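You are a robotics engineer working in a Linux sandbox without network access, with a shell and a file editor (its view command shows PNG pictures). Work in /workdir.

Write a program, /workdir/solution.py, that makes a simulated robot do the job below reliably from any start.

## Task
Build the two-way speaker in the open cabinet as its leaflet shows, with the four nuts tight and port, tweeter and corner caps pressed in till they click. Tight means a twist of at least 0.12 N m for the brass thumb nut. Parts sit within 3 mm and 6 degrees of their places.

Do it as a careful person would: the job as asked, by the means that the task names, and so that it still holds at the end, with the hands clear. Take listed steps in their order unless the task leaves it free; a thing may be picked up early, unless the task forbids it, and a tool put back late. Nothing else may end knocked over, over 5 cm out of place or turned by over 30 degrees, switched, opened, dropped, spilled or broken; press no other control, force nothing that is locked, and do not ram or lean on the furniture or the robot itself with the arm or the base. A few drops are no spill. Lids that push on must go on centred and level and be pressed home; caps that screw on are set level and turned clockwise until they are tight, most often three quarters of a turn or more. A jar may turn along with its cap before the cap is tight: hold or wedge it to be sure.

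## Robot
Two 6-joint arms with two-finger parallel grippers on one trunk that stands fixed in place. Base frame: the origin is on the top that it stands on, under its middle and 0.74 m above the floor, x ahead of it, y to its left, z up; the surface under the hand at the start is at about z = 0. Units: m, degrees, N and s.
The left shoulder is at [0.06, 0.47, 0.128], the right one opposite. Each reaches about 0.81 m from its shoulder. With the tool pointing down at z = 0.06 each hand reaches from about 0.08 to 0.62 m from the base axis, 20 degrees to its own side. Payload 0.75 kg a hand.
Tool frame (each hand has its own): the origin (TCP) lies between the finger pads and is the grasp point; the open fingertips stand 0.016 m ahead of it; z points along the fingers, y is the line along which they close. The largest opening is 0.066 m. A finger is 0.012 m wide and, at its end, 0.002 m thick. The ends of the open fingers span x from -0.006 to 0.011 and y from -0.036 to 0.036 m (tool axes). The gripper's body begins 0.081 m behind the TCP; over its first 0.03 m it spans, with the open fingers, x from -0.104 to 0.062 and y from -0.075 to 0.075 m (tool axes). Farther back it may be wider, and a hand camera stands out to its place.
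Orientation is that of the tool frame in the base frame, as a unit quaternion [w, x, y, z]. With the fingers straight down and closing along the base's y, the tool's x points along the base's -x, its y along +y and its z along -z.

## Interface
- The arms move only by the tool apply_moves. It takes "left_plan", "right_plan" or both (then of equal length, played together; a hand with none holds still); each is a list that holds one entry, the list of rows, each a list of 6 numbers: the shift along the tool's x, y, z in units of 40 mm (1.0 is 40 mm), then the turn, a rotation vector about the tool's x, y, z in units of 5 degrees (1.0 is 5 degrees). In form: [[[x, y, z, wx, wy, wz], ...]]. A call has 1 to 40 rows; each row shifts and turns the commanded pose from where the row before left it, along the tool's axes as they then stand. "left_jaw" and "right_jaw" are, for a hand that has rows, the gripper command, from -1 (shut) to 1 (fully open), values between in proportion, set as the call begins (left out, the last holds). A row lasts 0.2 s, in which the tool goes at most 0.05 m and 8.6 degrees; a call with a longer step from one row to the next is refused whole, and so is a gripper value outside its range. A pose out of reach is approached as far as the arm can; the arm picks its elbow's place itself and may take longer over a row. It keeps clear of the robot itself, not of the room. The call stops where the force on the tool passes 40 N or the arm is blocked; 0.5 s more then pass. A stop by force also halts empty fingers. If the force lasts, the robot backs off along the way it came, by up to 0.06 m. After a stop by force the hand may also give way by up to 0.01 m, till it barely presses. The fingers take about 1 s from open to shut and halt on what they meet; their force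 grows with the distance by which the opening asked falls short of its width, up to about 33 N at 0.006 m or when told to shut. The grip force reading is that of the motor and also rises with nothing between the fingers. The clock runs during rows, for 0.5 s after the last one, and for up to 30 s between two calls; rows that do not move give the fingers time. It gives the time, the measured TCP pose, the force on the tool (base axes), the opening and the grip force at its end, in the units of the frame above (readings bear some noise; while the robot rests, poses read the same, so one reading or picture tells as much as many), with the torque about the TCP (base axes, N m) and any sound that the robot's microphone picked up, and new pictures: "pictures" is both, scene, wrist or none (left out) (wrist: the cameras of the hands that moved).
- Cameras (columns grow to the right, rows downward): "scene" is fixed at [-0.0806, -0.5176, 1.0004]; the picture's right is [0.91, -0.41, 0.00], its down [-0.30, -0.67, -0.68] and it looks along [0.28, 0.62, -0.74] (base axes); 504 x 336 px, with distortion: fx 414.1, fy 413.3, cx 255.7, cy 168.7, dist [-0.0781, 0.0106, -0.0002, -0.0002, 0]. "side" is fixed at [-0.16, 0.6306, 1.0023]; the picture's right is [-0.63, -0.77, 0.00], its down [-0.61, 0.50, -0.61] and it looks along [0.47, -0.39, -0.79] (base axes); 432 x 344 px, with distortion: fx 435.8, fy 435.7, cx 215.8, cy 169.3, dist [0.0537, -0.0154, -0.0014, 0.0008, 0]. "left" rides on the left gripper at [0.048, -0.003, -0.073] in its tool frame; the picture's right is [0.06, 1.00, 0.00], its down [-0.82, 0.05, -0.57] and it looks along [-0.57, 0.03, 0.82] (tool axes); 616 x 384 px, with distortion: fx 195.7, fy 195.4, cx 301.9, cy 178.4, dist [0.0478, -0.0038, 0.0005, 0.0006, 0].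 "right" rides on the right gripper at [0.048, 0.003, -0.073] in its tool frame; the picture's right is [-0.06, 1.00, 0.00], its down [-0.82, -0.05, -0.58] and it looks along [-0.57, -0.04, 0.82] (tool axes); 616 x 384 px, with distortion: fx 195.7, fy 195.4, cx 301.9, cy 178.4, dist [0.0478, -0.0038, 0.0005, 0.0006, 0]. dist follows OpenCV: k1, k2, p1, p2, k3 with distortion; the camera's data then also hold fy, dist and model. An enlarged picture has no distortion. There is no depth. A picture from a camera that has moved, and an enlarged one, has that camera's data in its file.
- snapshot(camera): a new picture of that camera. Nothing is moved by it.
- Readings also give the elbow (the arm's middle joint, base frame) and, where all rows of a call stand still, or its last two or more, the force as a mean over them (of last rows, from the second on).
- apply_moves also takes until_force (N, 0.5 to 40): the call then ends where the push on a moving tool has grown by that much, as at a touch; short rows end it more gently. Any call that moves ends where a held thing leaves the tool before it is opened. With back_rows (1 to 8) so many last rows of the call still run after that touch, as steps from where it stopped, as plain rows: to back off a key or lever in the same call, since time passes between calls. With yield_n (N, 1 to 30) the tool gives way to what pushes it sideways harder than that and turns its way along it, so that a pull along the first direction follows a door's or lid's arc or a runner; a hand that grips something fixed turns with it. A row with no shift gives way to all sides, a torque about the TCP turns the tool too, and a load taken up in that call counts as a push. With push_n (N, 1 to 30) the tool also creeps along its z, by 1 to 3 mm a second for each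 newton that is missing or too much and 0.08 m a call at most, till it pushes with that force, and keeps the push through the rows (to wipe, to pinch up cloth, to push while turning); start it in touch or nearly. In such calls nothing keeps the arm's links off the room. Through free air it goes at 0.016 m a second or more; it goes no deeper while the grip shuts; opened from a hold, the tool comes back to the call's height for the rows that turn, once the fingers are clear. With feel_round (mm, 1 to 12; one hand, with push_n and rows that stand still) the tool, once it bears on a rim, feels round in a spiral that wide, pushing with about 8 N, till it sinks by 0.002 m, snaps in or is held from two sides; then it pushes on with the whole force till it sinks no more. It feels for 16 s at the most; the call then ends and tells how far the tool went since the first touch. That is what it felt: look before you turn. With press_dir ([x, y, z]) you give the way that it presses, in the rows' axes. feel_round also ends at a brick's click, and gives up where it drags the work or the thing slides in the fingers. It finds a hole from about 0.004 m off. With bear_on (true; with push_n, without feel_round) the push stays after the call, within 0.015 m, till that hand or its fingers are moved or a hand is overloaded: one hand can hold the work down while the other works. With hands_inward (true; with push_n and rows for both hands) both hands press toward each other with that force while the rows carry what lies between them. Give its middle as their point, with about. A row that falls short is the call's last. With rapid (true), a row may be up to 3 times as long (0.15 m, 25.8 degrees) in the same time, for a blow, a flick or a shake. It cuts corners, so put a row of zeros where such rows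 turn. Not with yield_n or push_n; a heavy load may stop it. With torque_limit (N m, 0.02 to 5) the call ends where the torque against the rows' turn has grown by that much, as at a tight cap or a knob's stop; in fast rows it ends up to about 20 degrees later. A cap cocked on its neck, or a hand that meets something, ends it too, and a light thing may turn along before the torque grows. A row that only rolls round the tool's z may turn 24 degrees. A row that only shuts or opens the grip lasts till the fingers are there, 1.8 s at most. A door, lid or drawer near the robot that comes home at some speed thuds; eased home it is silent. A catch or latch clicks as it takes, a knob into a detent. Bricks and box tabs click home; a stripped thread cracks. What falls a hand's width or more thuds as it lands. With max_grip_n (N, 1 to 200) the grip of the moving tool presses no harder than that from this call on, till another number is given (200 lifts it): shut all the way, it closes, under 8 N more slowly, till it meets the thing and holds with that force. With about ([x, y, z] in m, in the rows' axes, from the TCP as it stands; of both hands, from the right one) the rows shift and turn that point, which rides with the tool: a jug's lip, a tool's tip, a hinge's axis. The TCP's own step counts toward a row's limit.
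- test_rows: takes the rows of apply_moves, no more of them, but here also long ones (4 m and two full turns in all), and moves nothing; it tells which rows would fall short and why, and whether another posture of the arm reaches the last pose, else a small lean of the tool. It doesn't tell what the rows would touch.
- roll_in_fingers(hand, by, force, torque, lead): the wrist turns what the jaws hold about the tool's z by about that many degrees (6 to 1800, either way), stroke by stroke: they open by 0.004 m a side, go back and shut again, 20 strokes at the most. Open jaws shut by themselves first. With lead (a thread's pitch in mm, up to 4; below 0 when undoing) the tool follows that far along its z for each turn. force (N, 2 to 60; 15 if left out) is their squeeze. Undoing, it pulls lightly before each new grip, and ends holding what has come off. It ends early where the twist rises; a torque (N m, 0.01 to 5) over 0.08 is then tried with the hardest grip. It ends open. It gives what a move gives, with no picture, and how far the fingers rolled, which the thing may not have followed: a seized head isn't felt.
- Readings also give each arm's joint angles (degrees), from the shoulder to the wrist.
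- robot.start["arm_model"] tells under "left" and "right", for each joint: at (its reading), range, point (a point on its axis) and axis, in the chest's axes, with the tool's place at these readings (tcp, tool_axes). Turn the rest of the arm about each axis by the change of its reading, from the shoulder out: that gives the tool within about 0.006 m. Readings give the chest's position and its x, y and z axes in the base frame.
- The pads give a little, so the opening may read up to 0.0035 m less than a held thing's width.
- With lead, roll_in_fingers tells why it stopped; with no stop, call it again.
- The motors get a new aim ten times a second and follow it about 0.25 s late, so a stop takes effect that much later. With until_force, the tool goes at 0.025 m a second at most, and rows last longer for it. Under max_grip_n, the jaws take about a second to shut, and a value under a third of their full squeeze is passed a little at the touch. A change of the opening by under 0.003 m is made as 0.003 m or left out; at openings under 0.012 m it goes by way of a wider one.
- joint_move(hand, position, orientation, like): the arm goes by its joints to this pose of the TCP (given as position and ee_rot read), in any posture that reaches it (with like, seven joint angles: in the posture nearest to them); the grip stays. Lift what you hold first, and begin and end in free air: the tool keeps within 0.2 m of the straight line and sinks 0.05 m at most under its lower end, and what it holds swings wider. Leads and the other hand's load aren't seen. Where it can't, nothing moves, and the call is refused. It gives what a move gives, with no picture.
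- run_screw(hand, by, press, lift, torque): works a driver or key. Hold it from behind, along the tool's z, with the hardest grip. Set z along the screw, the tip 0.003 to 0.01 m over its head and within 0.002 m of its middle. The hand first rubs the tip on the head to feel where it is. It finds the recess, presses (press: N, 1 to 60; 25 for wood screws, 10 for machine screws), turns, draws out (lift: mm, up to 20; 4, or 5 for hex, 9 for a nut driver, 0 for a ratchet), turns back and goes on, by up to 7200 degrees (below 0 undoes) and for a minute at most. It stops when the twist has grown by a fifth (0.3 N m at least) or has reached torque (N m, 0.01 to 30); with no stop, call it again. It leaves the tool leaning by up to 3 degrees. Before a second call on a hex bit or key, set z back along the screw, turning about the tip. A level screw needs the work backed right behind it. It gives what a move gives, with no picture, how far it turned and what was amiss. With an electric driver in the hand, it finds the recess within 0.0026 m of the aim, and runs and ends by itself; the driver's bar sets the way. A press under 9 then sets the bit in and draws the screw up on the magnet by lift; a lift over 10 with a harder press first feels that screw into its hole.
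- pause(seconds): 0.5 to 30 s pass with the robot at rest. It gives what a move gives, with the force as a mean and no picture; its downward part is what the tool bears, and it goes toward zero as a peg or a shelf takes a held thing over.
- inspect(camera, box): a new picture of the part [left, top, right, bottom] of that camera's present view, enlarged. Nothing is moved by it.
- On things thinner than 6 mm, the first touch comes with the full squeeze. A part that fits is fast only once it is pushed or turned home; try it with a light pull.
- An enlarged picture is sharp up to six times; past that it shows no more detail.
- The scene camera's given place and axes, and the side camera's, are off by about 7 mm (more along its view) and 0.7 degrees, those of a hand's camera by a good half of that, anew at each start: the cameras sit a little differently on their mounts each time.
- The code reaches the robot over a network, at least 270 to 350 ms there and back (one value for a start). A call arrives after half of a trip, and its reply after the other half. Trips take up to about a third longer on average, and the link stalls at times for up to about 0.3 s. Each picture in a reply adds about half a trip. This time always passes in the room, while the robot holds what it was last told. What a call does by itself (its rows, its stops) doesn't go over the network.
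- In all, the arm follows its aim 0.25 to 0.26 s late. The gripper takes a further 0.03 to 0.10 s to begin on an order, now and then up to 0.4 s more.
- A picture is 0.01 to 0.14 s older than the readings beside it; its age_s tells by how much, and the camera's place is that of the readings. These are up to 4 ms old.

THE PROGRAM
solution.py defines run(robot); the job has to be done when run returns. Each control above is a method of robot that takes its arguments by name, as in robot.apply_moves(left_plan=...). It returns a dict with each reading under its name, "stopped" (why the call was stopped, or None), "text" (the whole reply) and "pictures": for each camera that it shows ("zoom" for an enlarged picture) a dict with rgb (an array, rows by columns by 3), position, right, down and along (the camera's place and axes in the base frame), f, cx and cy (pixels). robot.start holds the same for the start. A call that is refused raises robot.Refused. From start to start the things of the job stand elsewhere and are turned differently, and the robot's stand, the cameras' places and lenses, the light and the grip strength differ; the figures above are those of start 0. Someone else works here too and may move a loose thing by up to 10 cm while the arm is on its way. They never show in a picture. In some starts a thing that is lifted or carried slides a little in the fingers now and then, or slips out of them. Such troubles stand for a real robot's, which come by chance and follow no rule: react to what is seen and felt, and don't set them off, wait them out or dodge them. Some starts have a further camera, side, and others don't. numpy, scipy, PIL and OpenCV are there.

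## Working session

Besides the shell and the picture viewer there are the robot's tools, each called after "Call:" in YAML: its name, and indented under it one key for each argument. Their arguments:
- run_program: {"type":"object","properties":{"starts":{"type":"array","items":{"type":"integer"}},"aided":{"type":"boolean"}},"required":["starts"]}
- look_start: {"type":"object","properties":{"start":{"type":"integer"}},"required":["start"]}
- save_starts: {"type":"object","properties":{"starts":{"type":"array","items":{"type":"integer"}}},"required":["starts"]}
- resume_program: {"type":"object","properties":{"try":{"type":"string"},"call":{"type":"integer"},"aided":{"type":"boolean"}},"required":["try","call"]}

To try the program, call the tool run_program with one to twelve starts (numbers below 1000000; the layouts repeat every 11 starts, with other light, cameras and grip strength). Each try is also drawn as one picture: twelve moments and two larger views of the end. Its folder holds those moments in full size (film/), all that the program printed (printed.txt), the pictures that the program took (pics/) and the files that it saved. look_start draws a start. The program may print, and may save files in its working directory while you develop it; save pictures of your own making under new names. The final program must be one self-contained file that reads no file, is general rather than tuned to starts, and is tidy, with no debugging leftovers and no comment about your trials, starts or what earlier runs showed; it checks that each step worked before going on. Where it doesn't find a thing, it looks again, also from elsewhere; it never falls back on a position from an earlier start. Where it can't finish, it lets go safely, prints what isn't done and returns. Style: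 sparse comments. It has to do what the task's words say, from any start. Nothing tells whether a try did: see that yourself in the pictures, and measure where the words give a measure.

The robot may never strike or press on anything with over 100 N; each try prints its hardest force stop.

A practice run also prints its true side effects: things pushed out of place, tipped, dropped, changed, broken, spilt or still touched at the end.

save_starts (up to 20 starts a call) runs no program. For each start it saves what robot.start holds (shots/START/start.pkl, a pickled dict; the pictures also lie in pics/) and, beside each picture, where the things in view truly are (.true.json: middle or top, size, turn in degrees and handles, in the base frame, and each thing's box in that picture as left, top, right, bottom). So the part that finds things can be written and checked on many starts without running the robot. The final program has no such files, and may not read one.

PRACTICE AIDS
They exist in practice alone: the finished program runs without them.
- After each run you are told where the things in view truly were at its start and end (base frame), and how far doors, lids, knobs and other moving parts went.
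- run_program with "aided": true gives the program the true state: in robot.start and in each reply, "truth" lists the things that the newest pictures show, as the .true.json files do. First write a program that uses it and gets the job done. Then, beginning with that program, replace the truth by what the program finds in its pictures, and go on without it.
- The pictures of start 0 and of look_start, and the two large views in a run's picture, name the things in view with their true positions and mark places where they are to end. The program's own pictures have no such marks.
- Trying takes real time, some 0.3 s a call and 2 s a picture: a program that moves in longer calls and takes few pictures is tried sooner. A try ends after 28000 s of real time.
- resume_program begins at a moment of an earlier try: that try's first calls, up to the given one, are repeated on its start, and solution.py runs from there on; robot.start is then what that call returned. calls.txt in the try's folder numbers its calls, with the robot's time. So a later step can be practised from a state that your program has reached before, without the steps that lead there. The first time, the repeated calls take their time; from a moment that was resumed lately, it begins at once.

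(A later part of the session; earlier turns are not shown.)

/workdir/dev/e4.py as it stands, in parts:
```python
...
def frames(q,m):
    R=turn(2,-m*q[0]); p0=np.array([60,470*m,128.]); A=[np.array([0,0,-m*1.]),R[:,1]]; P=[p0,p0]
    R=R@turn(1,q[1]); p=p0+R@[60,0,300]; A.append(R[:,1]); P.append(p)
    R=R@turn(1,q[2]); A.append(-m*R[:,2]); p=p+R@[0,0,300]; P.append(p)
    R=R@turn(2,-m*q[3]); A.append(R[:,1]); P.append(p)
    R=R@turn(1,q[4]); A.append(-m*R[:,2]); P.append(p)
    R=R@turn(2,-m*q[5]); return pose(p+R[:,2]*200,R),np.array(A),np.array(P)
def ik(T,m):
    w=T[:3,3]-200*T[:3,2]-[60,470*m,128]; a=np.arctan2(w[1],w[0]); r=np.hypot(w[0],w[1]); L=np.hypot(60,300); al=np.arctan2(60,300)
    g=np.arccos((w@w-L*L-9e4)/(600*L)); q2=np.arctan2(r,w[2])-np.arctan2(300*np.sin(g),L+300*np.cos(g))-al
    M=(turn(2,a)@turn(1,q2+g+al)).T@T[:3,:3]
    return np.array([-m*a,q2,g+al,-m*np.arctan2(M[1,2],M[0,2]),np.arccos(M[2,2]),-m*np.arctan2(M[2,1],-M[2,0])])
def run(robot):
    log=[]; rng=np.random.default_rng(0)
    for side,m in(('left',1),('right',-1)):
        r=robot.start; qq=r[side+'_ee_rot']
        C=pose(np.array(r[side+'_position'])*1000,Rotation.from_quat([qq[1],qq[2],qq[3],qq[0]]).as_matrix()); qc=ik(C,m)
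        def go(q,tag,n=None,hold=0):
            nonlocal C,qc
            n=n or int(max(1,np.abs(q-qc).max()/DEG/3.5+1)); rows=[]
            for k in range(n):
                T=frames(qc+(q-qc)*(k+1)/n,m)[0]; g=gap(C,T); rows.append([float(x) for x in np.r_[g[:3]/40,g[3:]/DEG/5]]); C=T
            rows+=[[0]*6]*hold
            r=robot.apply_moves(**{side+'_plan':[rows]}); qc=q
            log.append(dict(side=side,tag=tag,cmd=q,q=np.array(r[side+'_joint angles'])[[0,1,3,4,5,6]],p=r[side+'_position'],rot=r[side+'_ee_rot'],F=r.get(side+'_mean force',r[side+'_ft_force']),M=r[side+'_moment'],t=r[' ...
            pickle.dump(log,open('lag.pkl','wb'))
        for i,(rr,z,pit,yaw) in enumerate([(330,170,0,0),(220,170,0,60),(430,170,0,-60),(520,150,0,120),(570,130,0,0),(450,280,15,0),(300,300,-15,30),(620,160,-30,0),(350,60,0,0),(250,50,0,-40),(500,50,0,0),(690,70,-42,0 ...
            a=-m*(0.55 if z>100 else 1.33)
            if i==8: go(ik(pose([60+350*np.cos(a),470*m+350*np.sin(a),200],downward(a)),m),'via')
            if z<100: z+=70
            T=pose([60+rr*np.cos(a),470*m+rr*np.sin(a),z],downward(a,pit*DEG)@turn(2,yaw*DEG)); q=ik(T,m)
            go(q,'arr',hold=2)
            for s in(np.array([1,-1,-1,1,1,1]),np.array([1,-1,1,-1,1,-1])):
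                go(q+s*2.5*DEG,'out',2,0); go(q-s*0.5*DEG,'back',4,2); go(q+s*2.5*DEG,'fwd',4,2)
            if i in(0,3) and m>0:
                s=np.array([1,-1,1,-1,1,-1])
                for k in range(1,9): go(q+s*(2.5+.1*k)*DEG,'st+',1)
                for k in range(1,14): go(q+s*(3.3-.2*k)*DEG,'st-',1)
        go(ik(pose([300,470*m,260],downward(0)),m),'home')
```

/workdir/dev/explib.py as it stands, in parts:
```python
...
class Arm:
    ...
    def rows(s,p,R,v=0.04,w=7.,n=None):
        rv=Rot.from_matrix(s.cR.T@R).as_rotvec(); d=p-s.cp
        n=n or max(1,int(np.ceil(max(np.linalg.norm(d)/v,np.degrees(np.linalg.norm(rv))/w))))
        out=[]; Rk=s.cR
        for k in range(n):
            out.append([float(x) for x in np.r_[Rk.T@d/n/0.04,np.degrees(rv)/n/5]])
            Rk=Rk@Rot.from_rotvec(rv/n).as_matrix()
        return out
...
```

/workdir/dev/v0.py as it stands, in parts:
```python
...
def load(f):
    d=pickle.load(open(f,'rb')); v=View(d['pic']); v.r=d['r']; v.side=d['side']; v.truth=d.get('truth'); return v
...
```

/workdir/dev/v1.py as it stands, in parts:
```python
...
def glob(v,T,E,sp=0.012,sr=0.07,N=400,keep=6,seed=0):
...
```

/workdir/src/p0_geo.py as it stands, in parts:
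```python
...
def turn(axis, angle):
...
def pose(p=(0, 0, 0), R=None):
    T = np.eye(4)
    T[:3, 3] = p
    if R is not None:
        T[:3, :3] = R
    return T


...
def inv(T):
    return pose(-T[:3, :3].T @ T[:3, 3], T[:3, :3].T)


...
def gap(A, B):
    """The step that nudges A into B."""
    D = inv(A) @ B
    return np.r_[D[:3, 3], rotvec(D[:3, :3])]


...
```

```bash
cd /workdir; python3 - <<'E'
import pickle,numpy as np
np.set_printoptions(precision=2,suppress=True,linewidth=200)
for s in(7,4,10,8,1,2):
    L=pickle.load(open(f'runs/007_start{s}/lag.pkl','rb')); print('start',s)
    lag=[np.degrees(l['cmd'])-l['q'] for l in L]
    for i,l in enumerate(L):
        if l['tag']=='back' and L[i-2]['tag']=='arr':
            print('  q',l['q'][[1,2,4]],'bias',(lag[i]+lag[i+1])/2,'half',abs(lag[i+1]-lag[i])/2,'| bias2',(lag[i+3]+lag[i+4])/2,'half2',abs(lag[i+4]-lag[i+3])/2)
L=pickle.load(open(f'runs/007_start7/lag.pkl','rb'))
for l in L[5:29]: print(l['tag'],np.degrees(l['cmd']),l['q'],np.degrees(l['cmd'])-l['q'],l['F'],l['M'])
E
```

```text
start 7
  q [ -4.6 106.4  77.9] bias [ 0.11 -0.27  0.   -0.1  -0.03  0.15] half [0.1  0.9  0.45 0.3  0.25 0.25] | bias2 [ 0.06 -0.37  0.05 -0.25 -0.03  0.4 ] half2 [0.15 0.9  0.5  0.15 0.25 0.1 ]
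  q [-25.7 126.1  79.2] bias [ 0.36  0.05 -0.16 -0.15  0.16  0.65] half [0.05 0.65 0.55 0.25 0.35 0.25] | bias2 [ 0.16  0.15 -0.16 -0.    0.06  0.35] half2 [0.15 0.65 0.45 0.1  0.15 0.15]
  q [14.4 82.3 83.2] bias [ 0.11 -0.76  0.08 -0.35 -0.06  0.15] half [0.1  1.1  0.4  0.25 0.15 0.15] | bias2 [ 0.06 -0.71  0.13 -0.15 -0.06  0.15] half2 [0.05 0.95 0.45 0.05 0.25 0.15]
start 4
  q [ -4.3 106.4  77.7] bias [ 0.21 -0.62  0.    0.15  0.17  0.25] half [0.   0.95 0.45 0.35 0.25 0.15] | bias2 [ 0.06 -0.67  0.1   0.2  -0.28  0.1 ] half2 [0.15 0.6  0.25 0.   0.3  0.2 ]
  q [-25.6 126.2  79.1] bias [-0.09 -0.05 -0.11  0.25  0.01  0.  ] half [0.1  0.65 0.4  0.25 0.1  0.2 ] | bias2 [ 0.16 -0.15 -0.11  0.2   0.11  0.25] half2 [0.35 0.55 0.5  0.2  0.2  0.25]
  q [14.7 82.1 83.3] bias [-0.09 -0.91  0.13  0.1  -0.11  0.15] half [0.1  0.95 0.55 0.2  0.2  0.15] | bias2 [-0.09 -0.91 -0.02  0.15 -0.01 -0.1 ] half2 [0.1  1.05 0.4  0.05 0.4  0.4 ]
start 10
  q [ -4.2 106.1  78.2] bias [-0.14 -0.62  0.2   0.35 -0.28 -0.1 ] half [0.25 0.85 0.55 0.15 0.3  0.2 ] | bias2 [-0.04 -0.42  0.15  0.35 -0.13 -0.1 ] half2 [0.15 0.75 0.4  0.15 0.25 0.1 ]
  q [-25.7 126.3  79.1] bias [ 0.06  0.   -0.11  0.25  0.11  0.05] half [0.05 0.7  0.3  0.35 0.2  0.05] | bias2 [ 0.06  0.15 -0.36  0.25  0.41  0.1 ] half2 [0.15 0.55 0.15 0.05 0.5  0.2 ]
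  q [14.7 82.5 82.8] bias [-0.04 -0.96  0.03  0.2   0.19  0.05] half [0.25 1.   0.25 0.1  0.   0.25] | bias2 [ 0.01 -0.71 -0.07  0.1  -0.01 -0.1 ] half2 [0.3  0.95 0.35 0.1  0.3  0.  ]
start 8
  q [ -4.5 106.4  78. ] bias [-0.09 -0.27 -0.05  0.3  -0.03  0.05] half [0.1  0.8  0.5  0.3  0.35 0.05] | bias2 [-0.14 -0.47  0.25  0.25 -0.23 -0.2 ] half2 [0.15 0.9  0.4  0.05 0.15 0.2 ]
  q [-25.9 126.3  79. ] bias [-0.04  0.1  -0.16  0.3   0.16  0.1 ] half [0.05 0.8  0.35 0.1  0.15 0.  ] | bias2 [ 0.11 -0.05 -0.11  0.15  0.21  0.  ] half2 [0.1  0.75 0.4  0.05 0.2  0.1 ]
  q [14.4 82.3 83.2] bias [-0.14 -0.81  0.18  0.2  -0.11 -0.2 ] half [0.25 1.15 0.3  0.1  0.1  0.2 ] | bias2 [ 0.01 -0.61  0.13  0.05  0.04  0.2 ] half2 [0.3  1.05 0.25 0.25 0.45 0.2 ]
start 1
  q [ -4.4 106.3  77.9] bias [-0.04 -0.22  0.   -0.05 -0.03  0.15] half [0.15 0.65 0.55 0.25 0.25 0.05] | bias2 [ 0.01 -0.27 -0.1  -0.05  0.07  0.25] half2 [0.2  0.7  0.35 0.25 0.15 0.25]
  q [-25.8 126.4  78.8] bias [ 0.16  0.15 -0.36  0.05  0.46  0.25] half [0.15 0.65 0.45 0.15 0.25 0.25] | bias2 [ 0.21  0.1  -0.21  0.05  0.46  0.4 ] half2 [0.2  0.5  0.4  0.05 0.25 0.  ]
  q [14.4 82.3 83.3] bias [ 0.11 -0.71  0.18 -0.2  -0.06 -0.  ] half [0.2  1.05 0.3  0.2  0.25 0.2 ] | bias2 [ 0.01 -0.76  0.13 -0.05  0.14  0.15] half2 [0.1  0.8  0.25 0.15 0.35 0.25]
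start 2
  q [ -4.7 106.5  77.9] bias [-0.04 -0.32 -0.1   0.35 -0.08 -0.  ] half [0.15 1.05 0.45 0.15 0.2  0.4 ] | bias2 [-0.14 -0.52  0.1   0.3  -0.18 -0.1 ] half2 [0.05 0.85 0.35 0.1  0.5  0.4 ]
  q [-25.7 126.1  79.3] bias [ 0.01  0.1  -0.16  0.4  -0.04 -0.05] half [0.   0.6  0.55 0.2  0.25 0.05] | bias2 [-0.09 -0.1  -0.11  0.4   0.01  0.  ] half2 [0.2 0.7 0.5 0.3 0.2 0. ]
  q [14.3 82.4 83.1] bias [-0.09 -0.81  0.08  0.2  -0.11 -0.1 ] half [0.1  1.25 0.3  0.3  0.   0.1 ] | bias2 [-0.09 -0.81  0.03  0.35  0.04  0.1 ] half2 [0.1  1.05 0.35 0.15 0.25 0.2 ]
back [ 31.01  -3.97 105.85   0.5   77.62   0.5 ] [ 31.1  -4.5 106.3   0.6  77.9   0. ] [-0.09  0.53 -0.45 -0.1  -0.28  0.5 ] [-5.27, 2.91, -1.49] [0.15, 0.09, -0.06]
fwd [ 34.01  -6.97 108.85  -2.5   80.62  -2.5 ] [ 33.8  -5.7 108.3  -2.1  80.4  -2.8] [ 0.21 -1.27  0.55 -0.4   0.22  0.3 ] [6.03, -3.82, 0.16] [-0.18, -0.13, 0.04]
st+ [ 34.11  -7.07 108.95  -2.6   80.72  -2.6 ] [ 33.8  -5.8 108.4  -2.1  80.4  -2.8] [ 0.31 -1.27  0.55 -0.5   0.32  0.2 ] [5.5, -3.5, 0.3] [-0.18, -0.15, 0.05]
st+ [ 34.21  -7.17 109.05  -2.7   80.82  -2.7 ] [ 33.9  -5.9 108.5  -2.4  80.8  -2.8] [ 0.31 -1.27  0.55 -0.3   0.02  0.1 ] [5.6, -2.8, -0.7] [-0.16, -0.12, 0.01]
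st+ [ 34.31  -7.27 109.15  -2.8   80.92  -2.8 ] [ 34.   -6.  108.6  -2.4  80.8  -2.8] [ 0.31 -1.27  0.55 -0.4   0.12 -0.  ] [5.3, -4.0, 0.3] [-0.14, -0.11, 0.03]
st+ [ 34.41  -7.37 109.25  -2.9   81.02  -2.9 ] [ 34.1  -6.2 108.7  -2.4  80.8  -3. ] [ 0.31 -1.17  0.55 -0.5   0.22  0.1 ] [5.8, -4.2, 0.3] [-0.14, -0.13, -0.01]
st+ [ 34.51  -7.47 109.35  -3.    81.12  -3.  ] [ 34.3  -6.2 108.8  -2.7  81.2  -3. ] [ 0.21 -1.27  0.55 -0.3  -0.08 -0.  ] [5.6, -4.2, 0.8] [-0.14, -0.16, 0.02]
st+ [ 34.61  -7.57 109.45  -3.1   81.22  -3.1 ] [ 34.3  -6.3 109.   -2.7  81.2  -3.1] [ 0.31 -1.27  0.45 -0.4   0.02 -0.  ] [6.3, -3.8, 1.4] [-0.06, -0.02, 0.0]
st+ [ 34.71  -7.67 109.55  -3.2   81.32  -3.2 ] [ 34.6  -6.7 109.4  -3.1  81.2  -3.1] [ 0.11 -0.97  0.15 -0.1   0.12 -0.1 ] [5.2, -4.6, 1.6] [0.02, 0.08, 0.0]
st+ [ 34.81  -7.77 109.65  -3.3   81.42  -3.3 ] [ 34.7  -6.7 109.4  -3.1  81.2  -3.3] [ 0.11 -1.07  0.25 -0.2   0.22 -0.  ] [5.0, -2.2, -0.1] [-0.1, -0.12, 0.05]
st- [ 34.61  -7.57 109.45  -3.1   81.22  -3.1 ] [ 34.6  -6.7 109.4  -3.   81.2  -3.4] [ 0.01 -0.87  0.05 -0.1   0.02  0.3 ] [2.5, -3.4, -0.4] [0.11, 0.03, 0.01]
st- [ 34.41  -7.37 109.25  -2.9   81.02  -2.9 ] [ 34.4  -6.7 109.4  -2.9  81.2  -3.4] [ 0.01 -0.67 -0.15  0.   -0.18  0.5 ] [0.7, -0.3, -1.8] [0.05, 0.0, -0.03]
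st- [ 34.21  -7.17 109.05  -2.7   80.82  -2.7 ] [ 34.3  -6.7 109.3  -2.8  81.2  -3.3] [-0.09 -0.47 -0.25  0.1  -0.38  0.6 ] [-3.3, 0.4, -3.7] [0.04, 0.04, -0.01]
st- [ 34.01  -6.97 108.85  -2.5   80.62  -2.5 ] [ 34.   -6.7 109.3  -2.3  80.8  -2.9] [ 0.01 -0.27 -0.45 -0.2  -0.18  0.4 ] [-3.8, 1.5, -1.7] [0.13, 0.12, -0.03]
st- [ 33.81  -6.77 108.65  -2.3   80.42  -2.3 ] [ 33.9  -6.7 109.2  -2.3  80.5  -2.7] [-0.09 -0.07 -0.55 -0.   -0.08  0.4 ] [-2.7, 2.4, -2.1] [0.01, 0.16, -0.02]
st- [ 33.61  -6.57 108.45  -2.1   80.22  -2.1 ] [ 33.8  -6.7 109.1  -2.2  80.3  -2.6] [-0.19  0.13 -0.65  0.1  -0.08  0.5 ] [-3.8, 2.1, -3.0] [0.11, 0.11, -0.01]
st- [ 33.41  -6.37 108.25  -1.9   80.02  -1.9 ] [ 33.5  -6.6 109.   -2.   80.1  -2.5] [-0.09  0.23 -0.75  0.1  -0.08  0.6 ] [-3.4, 2.3, -2.0] [0.15, 0.12, -0.04]
st- [ 33.21  -6.17 108.05  -1.7   79.82  -1.7 ] [ 33.2  -6.6 108.9  -1.8  79.7  -2.1] [ 0.01  0.43 -0.85  0.1   0.12  0.4 ] [-4.2, 2.7, -1.0] [0.13, 0.16, -0.01]
st- [ 33.01  -5.97 107.85  -1.5   79.62  -1.5 ] [ 33.   -6.5 108.4  -1.5  79.7  -2.1] [ 0.01  0.53 -0.55  0.   -0.08  0.6 ] [-4.6, 2.9, -0.9] [0.14, 0.14, -0.01]
st- [ 32.81  -5.77 107.65  -1.3   79.42  -1.3 ] [ 32.8  -6.4 108.3  -1.2  79.7  -2.1] [ 0.01  0.63 -0.65 -0.1  -0.28  0.8 ] [-5.0, 3.0, -1.8] [0.12, 0.14, -0.02]
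st- [ 32.61  -5.57 107.45  -1.1   79.22  -1.1 ] [ 32.6  -6.1 108.   -1.1  79.4  -1.3] [ 0.01  0.53 -0.55  0.   -0.18  0.2 ] [-5.6, 2.3, -1.3] [0.13, 0.12, 0.01]
st- [ 32.41  -5.37 107.25  -0.9   79.02  -0.9 ] [ 32.4  -6.  107.9  -0.8  79.3  -1.3] [ 0.01  0.63 -0.65 -0.1  -0.28  0.4 ] [-4.4, 2.3, -1.1] [0.12, 0.14, -0.02]
st- [ 32.21  -5.17 107.05  -0.7   78.82  -0.7 ] [ 32.3  -5.7 107.6  -0.8  79.   -1. ] [-0.09  0.53 -0.55  0.1  -0.18  0.3 ] [-5.5, 3.5, -1.9] [0.09, 0.08, -0.01]
arr [ 31.51 -25.5  125.99  -0.    79.51 -60.  ] [ 31.4 -24.8 125.8   0.   79.3 -60.3] [ 0.11 -0.7   0.19 -0.    0.21  0.3 ] [4.68, -3.18, 1.62] [0.04, 0.12, 0.0]
```

```bash
cd /workdir; cat > /tmp/a.py <<'E'
import pickle,numpy as np,sys
exec(open('src/p0_geo.py').read()); exec(open('dev/e4.py').read())
np.set_printoptions(precision=2,suppress=True,linewidth=200)
for k in range(8):
    d=pickle.load(open(f'runs/006_start4/k{k}.pkl','rb')); r=d['r']
    print(r['right_position'],r['right_ee_rot'],r['right_joint angles'],r['chest position'])
L=pickle.load(open(f'runs/007_start7/lag.pkl','rb'))
for l in L[5:29]:
    qq=l['rot']; T=pose(np.array(l['p'])*1000,Rotation.from_quat([qq[1],qq[2],qq[3],qq[0]]).as_matrix())
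    print(l['tag'],np.degrees(ik(T,1))-l['q'],T[:3,3]-frames(np.radians(l['q']),1)[0][:3,3],'cmd-p',frames(l['cmd'],1)[0][:3,3]-T[:3,3])
# camera pose against TCP reading
M=[]
for k in range(45):
    d=pickle.load(open(f'runs/006_start4/k{k}.pkl','rb')); r=d['r']; p=d['pic']; qq=r['left_ee_rot']
    T=pose(np.array(r['left_position'])*1000,Rotation.from_quat([qq[1],qq[2],qq[3],qq[0]]).as_matrix())
    U,_,V=np.linalg.svd(np.array([p['right'],p['down'],p['along']]).T); C=pose(p['position']*1000,U@V)
    F=frames(np.radians(np.array(r['left_joint angles'])[[0,1,3,4,5,6]]),1)[0]
    M.append([inv(T)@C,inv(F)@C])
for j in(0,1):
    g=np.array([gap(M[0][j],m[j]) for m in M]); print('sd',g[:,:3].std(0),np.degrees(g[:,3:].std(0)))
E
python3 /tmp/a.py
```

```text
[0.3955, -0.4705, 0.2043] [-0.004, 0.0, 1.0, 0.001] [-0.2, -4.0, 0.0, 99.2, 0.1, 85.4, -0.2] [-0.0001, -0.0, 0.1281]
[0.3955, -0.4705, 0.2043] [-0.004, 0.0, 1.0, 0.001] [-0.2, -4.0, 0.0, 99.2, 0.1, 85.4, -0.2] [-0.0001, -0.0, 0.1281]
[0.3955, -0.4705, 0.2043] [-0.004, 0.0, 1.0, 0.001] [-0.2, -4.0, 0.0, 99.2, 0.1, 85.4, -0.2] [-0.0001, -0.0, 0.1281]
[0.3955, -0.4705, 0.2043] [-0.004, 0.0, 1.0, 0.001] [-0.2, -4.0, 0.0, 99.2, 0.1, 85.4, -0.2] [-0.0001, -0.0, 0.1281]
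[0.3955, -0.4705, 0.2043] [-0.004, 0.0, 1.0, 0.001] [-0.2, -4.0, 0.0, 99.2, 0.1, 85.4, -0.2] [-0.0001, -0.0, 0.1281]
[0.3955, -0.4705, 0.2043] [-0.004, 0.0, 1.0, 0.001] [-0.2, -4.0, 0.0, 99.2, 0.1, 85.4, -0.2] [-0.0001, -0.0, 0.1281]
[0.3955, -0.4705, 0.2043] [-0.004, 0.0, 1.0, 0.001] [-0.2, -4.0, 0.0, 99.2, 0.1, 85.4, -0.2] [-0.0001, -0.0, 0.1281]
[0.3955, -0.4705, 0.2043] [-0.004, 0.0, 1.0, 0.001] [-0.2, -4.0, 0.0, 99.2, 0.1, 85.4, -0.2] [-0.0001, -0.0, 0.1281]
back [-0.05 -0.14  0.13  0.05  0.02  0.06] [-0.56  0.52  0.15] cmd-p [ 3.92 -1.55 -0.91]
fwd [-0.06 -0.17  0.18  0.02 -0.06  0.08] [-0.49  0.6   0.06] cmd-p [-2.85  1.93  4.17]
st+ [-0.   -0.16  0.15  0.02 -0.05  0.02] [-0.55  0.3   0.11] cmd-p [-3.18  2.26  4.14]
st+ [ 0.07 -0.06  0.04 -0.02  0.03  0.11] [-0.45 -0.07  0.14] cmd-p [-2.8   1.48  4.02]
st+ [ 0.01 -0.06  0.02 -0.02  0.04  0.14] [-0.21  0.18  0.19] cmd-p [-3.11  1.71  3.99]
st+ [-0.01 -0.11  0.12 -0.06 -0.02  0.07] [-0.33  0.5   0.01] cmd-p [-3.03  1.85  3.66]
st+ [ 0.02 -0.14  0.08 -0.03 -0.13 -0.02] [-0.01  0.01  0.36] cmd-p [-2.64  1.68  3.73]
st+ [ 0.08 -0.12  0.11 -0.08 -0.03  0.04] [-0.49  0.15  0.1 ] cmd-p [-2.15  1.32  4.5 ]
st+ [ 0.1  -0.08  0.02 -0.03  0.02  0.06] [-0.36 -0.24  0.36] cmd-p [-1.26  1.06  4.07]
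st+ [ 0.   -0.04 -0.02 -0.01  0.12  0.11] [-0.28  0.21  0.36] cmd-p [-1.87  1.4   4.15]
st- [-0.02 -0.07  0.03 -0.    0.07  0.07] [-0.27  0.34  0.28] cmd-p [-0.35  0.42  4.1 ]
st- [ 0.01 -0.08  0.07  0.   -0.    0.03] [-0.34  0.13  0.09] cmd-p [ 0.97 -0.65  4.16]
st- [ 0.08 -0.09  0.07 -0.01 -0.04  0.13] [-0.41 -0.17  0.12] cmd-p [ 2.2  -0.92  3.52]
st- [ 0.02 -0.1   0.11 -0.01 -0.04  0.13] [-0.43  0.19 -0.02] cmd-p [ 2.85 -1.07  3.67]
st- [ 0.03 -0.04  0.01  0.01  0.04  0.08] [-0.27 -0.02  0.15] cmd-p [ 2.79 -1.11  2.93]
st- [-0.02 -0.   -0.02  0.07  0.05  0.06] [-0.12 -0.04  0.11] cmd-p [ 3.25 -1.25  2.39]
st- [ 0.   -0.17  0.08  0.11 -0.11  0.01] [-0.32 -0.25  0.5 ] cmd-p [ 3.62 -1.77  1.96]
st- [-0.03 -0.12  0.02  0.04  0.01 -0.03] [-0.15  0.17  0.58] cmd-p [ 3.09 -2.59  1.32]
st- [-0.03 -0.11  0.05  0.01  0.05  0.08] [-0.34  0.4   0.35] cmd-p [ 2.97 -2.19 -0.52]
st- [-0.1  -0.06  0.02  0.07  0.05 -0.15] [-0.11  0.42  0.22] cmd-p [ 3.96 -2.58 -0.45]
st- [-0.01 -0.2   0.16  0.08 -0.14  0.01] [-0.43  0.01  0.3 ] cmd-p [ 3.36 -1.97 -0.48]
st- [ 0.02 -0.04  0.04 -0.07 -0.    0.07] [-0.1   0.21  0.07] cmd-p [ 3.96 -2.34 -0.32]
st- [ 0.05 -0.14  0.09 -0.05 -0.02  0.06] [-0.42  0.15  0.34] cmd-p [ 3.48 -1.9  -0.55]
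arr [-0.03 -0.07  0.03  0.03  0.11  0.05] [-0.45  0.3   0.14] cmd-p [-1.54  0.41  1.6 ]
sd [0.15 0.2  0.16] [0.07 0.06 0.05]
sd [0.43 0.28 0.28] [0.05 0.07 0.05]
```

```bash
cd /workdir; sed -i 's/n=n or int(max(1,np.abs(q-qc).max()\/DEG\/3.5+1))/n=n or min(38,int(max(1,np.abs(q-qc).max()\/DEG\/3.5+1)))/; s/if i in(0,3) and m>0:/if i in(3,) and m>0:/' dev/e4.py; cat src/p0_geo.py dev/e4.py > solution.py
```

```text
(no output)
```

Call:
run_program:
  starts: [4,8]

```text
start 4: the program crashed; ended at 111 s after 56 calls; force stops 0; side effects: none; picture: runs/008_start4/film.png
truly, at the start (base frame, m): open speaker cabinet middle [0.36, 0.19, 0.049], turned -90.0 degrees; crossover board middle [0.161, 0.248, 0.013], turned -158.0 degrees; wooden brace middle [0.455, 0.469, 0.015], turned -8.0 degrees; damping block middle [0.181, 0.151, 0.015], turned 109.0 degrees; damping block middle [0.617, -0.112, 0.015], turned 161.0 degrees; speaker baffle middle [0.358, 0.349, 0.026], turned -89.0 degrees; square woofer middle [0.341, 0.039, 0.028], turned 177.0 degrees; orange washer middle [0.266, -0.169, 0.003], turned 6.0 degrees; orange washer middle [0.257, -0.104, 0.003], turned 25.0 degrees; orange washer middle [0.263, 0.054, 0.003], turned 153.0 degrees; orange washer middle [0.491, -0.075, 0.003], turned 130.0 degrees; port tube middle [0.435, -0.127, 0.024], turned 30.0 degrees; dome tweeter middle [0.186, 0.061, 0.014], turned 168.0 degrees; brass thumb nut middle [0.43, 0.054, 0.006], turned -122.0 degrees; grey corner cap middle [0.274, 0.515, 0.007], turned -4.0 degrees; brass thumb nut middle [0.149, -0.15, 0.006], turned 70.0 degrees
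truly, at the end (base frame, m): open speaker cabinet middle [0.336, 0.172, 0.049], turned -90.0 degrees; crossover board middle [0.161, 0.248, 0.013], turned -158.0 degrees; wooden brace middle [0.455, 0.469, 0.015], turned -8.0 degrees; damping block middle [0.181, 0.151, 0.015], turned 109.0 degrees; damping block middle [0.617, -0.112, 0.015], turned 161.0 degrees; speaker baffle middle [0.358, 0.349, 0.026], turned -89.0 degrees; square woofer middle [0.341, 0.039, 0.028], turned 177.0 degrees; orange washer middle [0.266, -0.169, 0.003], turned 6.0 degrees; orange washer middle [0.257, -0.104, 0.003], turned 25.0 degrees; orange washer middle [0.263, 0.054, 0.003], turned 153.0 degrees; orange washer middle [0.491, -0.075, 0.003], turned 130.0 degrees; port tube middle [0.435, -0.127, 0.024], turned 30.0 degrees; dome tweeter middle [0.186, 0.061, 0.014], turned 168.0 degrees; brass thumb nut middle [0.43, 0.054, 0.006], turned -122.0 degrees; grey corner cap middle [0.274, 0.515, 0.007], turned -4.0 degrees; brass thumb nut middle [0.149, -0.15, 0.006], turned 70.0 degrees
solution.py:103: RuntimeWarning: invalid value encountered in arccos
  g=np.arccos((w@w-L*L-9e4)/(600*L)); q2=np.arctan2(r,w[2])-np.arctan2(300*np.sin(g),L+300*np.cos(g))-al
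  r = _umath_linalg.det(a, signature=signature)
Traceback (most recent call last):
  File "solution.py", line 125, in run
    go(q,'arr',hold=2)
    ~~^^^^^^^^^^^^^^^^
  File "solution.py", line 115, in go
    T=frames(qc+(q-qc)*(k+1)/n,m)[0]; g=gap(C,T); rows.append([float(x) for x in np.r_[g[:3]/40,g[3:]/DEG/5]]); C=T
                                        ~~~^^^^^
  File "solution.py", line 66, in gap
    return np.r_[D[:3, 3], rotvec(D[:3, :3])]
                           ~~~~~~^^^^^^^^^^^
  File "solution.py", line 22, in rotvec
    return Rotation.from_matrix(R).as_rotvec()
           ~~~~~~~~~~~~~~~~~~~~^^^
  File "scipy/spatial/transform/_rotation.pyx", line 1159, in scipy.spatial.transform._rotation.Rotation.from_matrix
numpy.linalg.LinAlgError: SVD did not converge

start 8: the program crashed; ended at 109 s after 56 calls; force stops 0; side effects: none; picture: runs/008_start8/film.png
truly, at the start (base frame, m): open speaker cabinet middle [0.318, 0.188, 0.049], turned 92.0 degrees; crossover board middle [0.357, -0.172, 0.013], turned 3.0 degrees; wooden brace middle [0.089, 0.258, 0.015], turned 80.0 degrees; damping block middle [0.481, 0.072, 0.015], turned -87.0 degrees; damping block middle [0.494, -0.007, 0.015], turned -108.0 degrees; speaker baffle middle [0.361, 0.401, 0.025], turned -6.0 degrees; square woofer middle [0.357, 0.022, 0.028], turned -91.0 degrees; orange washer middle [0.122, -0.031, 0.003], turned -177.0 degrees; orange washer middle [0.201, 0.017, 0.003], turned -56.0 degrees; orange washer middle [0.135, 0.065, 0.003], turned -159.0 degrees; orange washer middle [0.206, -0.054, 0.003], turned -157.0 degrees; port tube middle [0.336, -0.085, 0.024], turned -63.0 degrees; dome tweeter middle [0.523, -0.119, 0.014], turned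 -79.0 degrees; brass thumb nut middle [0.087, 0.026, 0.006], turned 155.0 degrees; grey corner cap middle [0.244, 0.472, 0.007], turned -110.0 degrees; brass thumb nut middle [0.506, 0.127, 0.006], turned -142.0 degrees
truly, at the end (base frame, m): open speaker cabinet middle [0.318, 0.188, 0.049], turned 92.0 degrees; crossover board middle [0.357, -0.172, 0.013], turned 3.0 degrees; wooden brace middle [0.089, 0.258, 0.015], turned 80.0 degrees; damping block middle [0.481, 0.072, 0.015], turned -87.0 degrees; damping block middle [0.494, -0.007, 0.015], turned -108.0 degrees; speaker baffle middle [0.361, 0.401, 0.025], turned -6.0 degrees; square woofer middle [0.357, 0.022, 0.028], turned -91.0 degrees; orange washer middle [0.122, -0.031, 0.003], turned -177.0 degrees; orange washer middle [0.201, 0.017, 0.003], turned -56.0 degrees; orange washer middle [0.135, 0.065, 0.003], turned -159.0 degrees; orange washer middle [0.206, -0.054, 0.003], turned -157.0 degrees; port tube middle [0.336, -0.085, 0.024], turned -63.0 degrees; dome tweeter middle [0.523, -0.119, 0.014], turned -79.0 degrees; brass thumb nut middle [0.087, 0.026, 0.006], turned 155.0 degrees; grey corner cap middle [0.244, 0.472, 0.007], turned -110.0 degrees; brass thumb nut middle [0.506, 0.127, 0.006], turned -142.0 degrees
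solution.py:103: RuntimeWarning: invalid value encountered in arccos
  g=np.arccos((w@w-L*L-9e4)/(600*L)); q2=np.arctan2(r,w[2])-np.arctan2(300*np.sin(g),L+300*np.cos(g))-al
  r = _umath_linalg.det(a, signature=signature)
Traceback (most recent call last):
  File "solution.py", line 125, in run
    go(q,'arr',hold=2)
    ~~^^^^^^^^^^^^^^^^
  File "solution.py", line 115, in go
    T=frames(qc+(q-qc)*(k+1)/n,m)[0]; g=gap(C,T); rows.append([float(x) for x in np.r_[g[:3]/40,g[3:]/DEG/5]]); C=T
                                        ~~~^^^^^
  File "solution.py", line 66, in gap
    return np.r_[D[:3, 3], rotvec(D[:3, :3])]
                           ~~~~~~^^^^^^^^^^^
  File "solution.py", line 22, in rotvec
    return Rotation.from_matrix(R).as_rotvec()
           ~~~~~~~~~~~~~~~~~~~~^^^
  File "scipy/spatial/transform/_rotation.pyx", line 1159, in scipy.spatial.transform._rotation.Rotation.from_matrix
numpy.linalg.LinAlgError: SVD did not converge
```

```bash
cd /workdir; cat > /tmp/a.py <<'E'
import pickle,numpy as np,sys,glob
exec(open('src/p0_geo.py').read()); exec(open('dev/e4.py').read())
np.set_printoptions(precision=3,suppress=True,linewidth=200)
X=[];Y=[];S=[];TT=[];LG=[];DP=[];QQ=[]
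for f in glob.glob('runs/00[78]_*/lag.pkl'):
    L=pickle.load(open(f,'rb')); lag=np.array([np.degrees(l['cmd'])-l['q'] for l in L])
    for i,l in enumerate(L):
        q=np.radians(l['q']); T,A,P=frames(q,1); DP.append(np.array(l['p'])*1000-T[:3,3]); QQ.append(q)
        if l['tag'] in('back','fwd'):
            r=lambda p: np.hypot(p[0]-60,p[1]-470)*np.sign((p[:2]-[60,470])@(P[3][:2]-[60,470]))
            X.append([r(P[2]),r(P[3]),r(T[:3,3])]); Y.append(lag[i]); S.append(np.sign(l['cmd']-L[i-1]['cmd']))
            J=np.r_[np.cross(A,T[:3,3]-P).T/1000,A.T]; TT.append(J.T@np.r_[l['F'],l['M']])
X,Y,S,TT=map(np.array,(X,Y,S,TT)); print(len(X))
for j in range(6):
    F=np.c_[np.ones(len(X)),(X[:,2]-350)/100,S[:,j],S[:,j]*(X[:,2]-350)/100]
    c=np.linalg.lstsq(F,Y[:,j],rcond=None)[0]; c2=np.linalg.lstsq(F,TT[:,j],rcond=None)[0]
    print(j,'lag',c,'res',(Y[:,j]-F@c).std().round(3),'tau',c2,'res',(TT[:,j]-F@c2).std().round(3),'K Nm/rad',(c2[2]/np.radians(c[2])).round(0))
DP=np.array(DP);QQ=np.array(QQ); rows=[]
for q in QQ:
    R1=turn(2,-q[0]); R2=R1@turn(1,q[1]); R3=R2@turn(1,q[2]); T=frames(q,1)[0]
    rows.append(np.c_[np.eye(3),R2[:,0],R2[:,2],R3[:,2],T[:3,2]])
A=np.vstack(rows); c=np.linalg.lstsq(A,DP.ravel(),rcond=None)[0]; print(c,(DP.ravel()-A@c).reshape(-1,3).std(0),DP.std(0),DP.mean(0))
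L=pickle.load(open('runs/008_start4/lag.pkl','rb'))
print([(l['t'],l['tag'],l['p']) for l in L if l['tag']=='arr'])
E
python3 /tmp/a.py
```

```text
112
0 lag [-0.027 -0.033  0.151  0.011] res 0.156 tau [ 0.019 -0.007 -0.113 -0.004] res 0.074 K Nm/rad -43.0
1 lag [-0.654 -0.616  0.876  0.101] res 0.457 tau [ 0.189  0.047 -0.376 -0.133] res 0.697 K Nm/rad -25.0
2 lag [0.305 0.616 0.455 0.026] res 0.906 tau [ 0.013  0.006 -1.419  0.106] res 0.774 K Nm/rad -179.0
3 lag [ 0.168 -0.001  0.152  0.002] res 0.202 tau [-0.009  0.004 -0.059  0.007] res 0.096 K Nm/rad -22.0
4 lag [-0.135 -0.332  0.249  0.064] res 0.502 tau [-0.116 -0.004 -0.816 -0.064] res 0.711 K Nm/rad -187.0
5 lag [ 0.046 -0.018  0.167 -0.008] res 0.233 tau [-0.001  0.001 -0.019  0.003] res 0.024 K Nm/rad -7.0
[ 0.379 -0.243 -0.395 -0.53  -0.067 -0.334 -0.684] [0.213 0.221 0.266] [0.209 0.224 0.313] [-0.302  0.186  0.287]
[(3.0, 'arr', [0.343, 0.2991, 0.1742]), (18.5, 'arr', [0.2487, 0.3548, 0.1688]), (37.7, 'arr', [0.4245, 0.245, 0.1692]), (57.3, 'arr', [0.5021, 0.1959, 0.1495]), (99.2, 'arr', [0.5456, 0.1705, 0.1247])]
```

View /workdir/runs/008_start4/film.png

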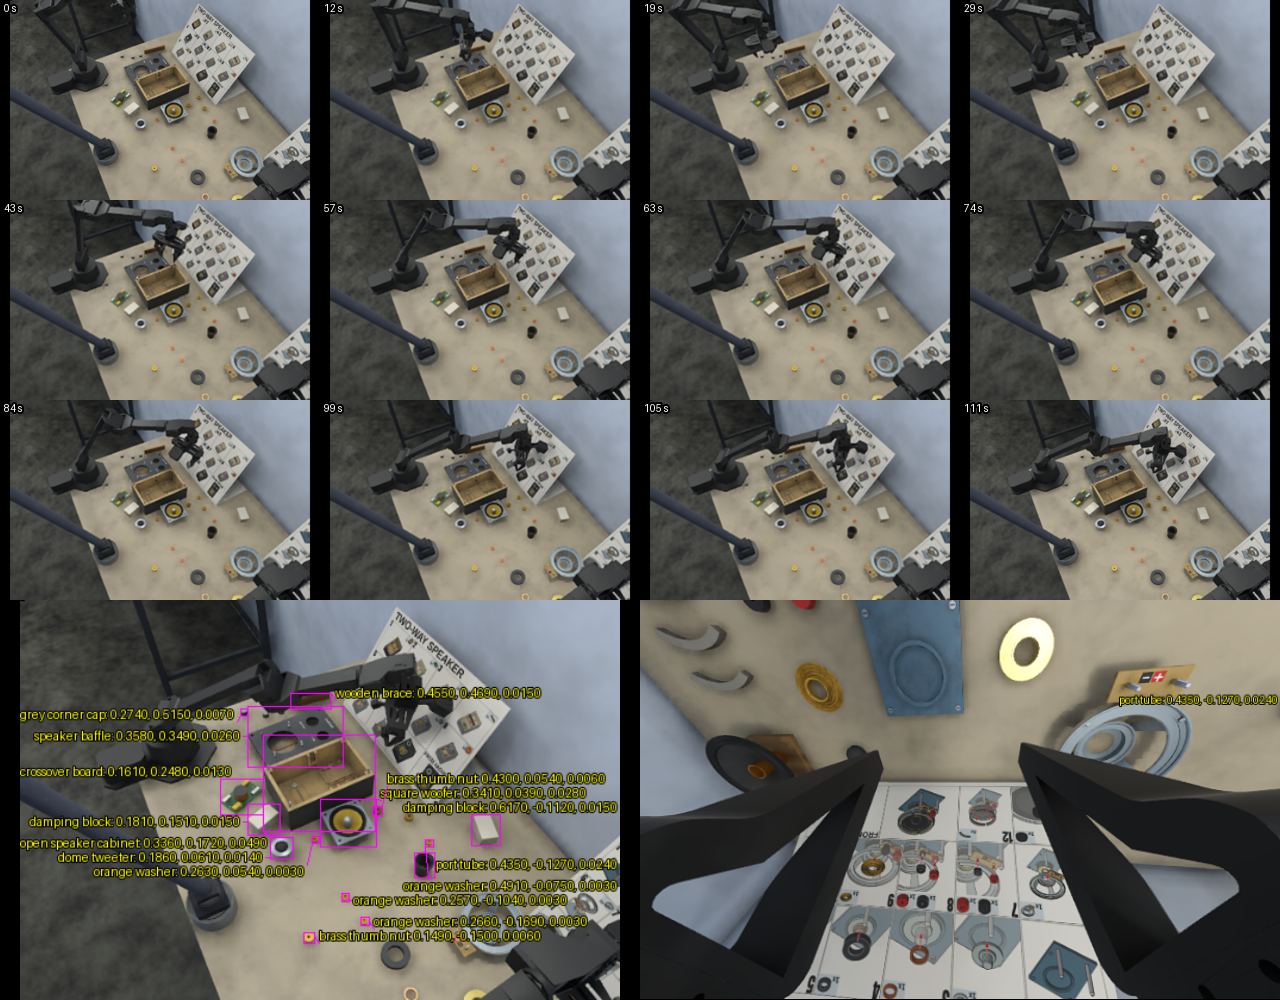

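```bash
cd /workdir
python3 - <<'E'
import pickle,numpy as np
np.set_printoptions(precision=4,suppress=True,linewidth=200)
for n in ('cap0','cap0z','xo0','xo0z','cabs1','cabs2'):
    p=pickle.load(open(f'runs/005_start7/{n}.pkl','rb'))['pic']; print(n,{k:v for k,v in p.items() if k!='rgb'})
s=pickle.load(open('shots/3/start.pkl','rb')); print(s.keys()); print(s['arm_model']['left'] if 'arm_model' in s else '')
E
```

```text
cap0 {'position': array([0.1406, 0.3458, 0.1316]), 'right': array([ 0.89  , -0.4559,  0.0051]), 'down': array([-0.3792, -0.7341,  0.5634]), 'along': array([-0.2532, -0.5033, -0.8262]), 'f': 195.7, 'cx': 301.9, 'cy': 178.4, 'fy': 195.4, 'dist': array([ 0.0478, -0.0038,  0.0005,  0.0006,  0.    ]), 'model': 'radial', 'age_s': 0.11}
cap0z {'position': array([0.1407, 0.3457, 0.1311]), 'right': array([ 0.8908, -0.4543,  0.0074]), 'down': array([-0.3786, -0.7328,  0.5653]), 'along': array([-0.2515, -0.5064, -0.8248]), 'f': 1009.2, 'cx': 322.7, 'cy': 447.9, 'age_s': 0.106}
xo0 {'position': array([0.1051, 0.2706, 0.1646]), 'right': array([0.9983, 0.0569, 0.0104]), 'down': array([ 0.0401, -0.812 ,  0.5823]), 'along': array([ 0.0416, -0.5808, -0.813 ]), 'f': 195.7, 'cx': 301.9, 'cy': 178.4, 'fy': 195.4, 'dist': array([ 0.0478, -0.0038,  0.0005,  0.0006,  0.    ]), 'model': 'radial', 'age_s': 0.108}
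xo0z {'position': array([0.1051, 0.2706, 0.1646]), 'right': array([0.9983, 0.0569, 0.0104]), 'down': array([ 0.0401, -0.812 ,  0.5823]), 'along': array([ 0.0416, -0.5808, -0.813 ]), 'f': 609.8, 'cx': 313.8, 'cy': 403.5, 'age_s': 0.111}
cabs1 {'position': array([0.3348, 0.1932, 0.2305]), 'right': array([-0.0608,  0.9978,  0.0268]), 'down': array([0.9126, 0.0446, 0.4065]), 'along': array([ 0.4044,  0.0492, -0.9132]), 'f': 886.9, 'cx': 624.6, 'cy': 783.3, 'age_s': 0.113}
cabs2 {'position': array([0.3348, 0.1932, 0.2305]), 'right': array([-0.0608,  0.9978,  0.0268]), 'down': array([0.9126, 0.0446, 0.4065]), 'along': array([ 0.4044,  0.0492, -0.9132]), 'f': 884.5, 'cx': -33.3, 'cy': 781.1, 'age_s': 0.128}
dict_keys(['stopped', 'text', 'time', 'left_position', 'left_ee_rot', 'left_ft_force', 'left_moment', 'left_opening', 'left_finger_force', 'left_joint angles', 'left_elbow', 'right_position', 'right_ee_rot', 'right_ft_force', 'right_moment', 'right_opening', 'right_finger_force', 'right_joint angles', 'right_elbow', 'chest position', 'chest axes', 'pictures', 'arm_model'])
{'at': [35.87, -10.25, 0.0, 75.2, 0.13, 115.73, 35.86], 'range': [[-175.0, 175.0], [-104.0, 70.0], [0.0, 0.0], [2.0, 178.0], [-175.0, 175.0], [-105.0, 126.0], [-175.0, 175.0]], 'point': [[0.06, 0.47, -0.048], [0.06, 0.47, 0.0], [0.06, 0.47, 0.0], [0.0642, 0.467, 0.3058], [0.211, 0.3608, 0.3905], [0.2844, 0.3077, 0.4329], [0.2833, 0.3082, 0.3282]], 'axis': [[0.0, 0.0, -1.0], [0.586, 0.8103, 0.0], [0.0, 0.0, 0.0], [0.586, 0.8103, 0.0], [-0.734, 0.5309, -0.4235], [0.5868, 0.8097, -0.0021], [0.0107, -0.0052, 0.9999]], 'slides': [False, False, False, False, False, False, False], 'tcp': [0.2824, 0.3087, 0.2332], 'tool_axes': [[-1.0, 0.0004, 0.0099], [0.0004, 1.0, 0.0052], [-0.0099, 0.0052, -0.9999]]}
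```

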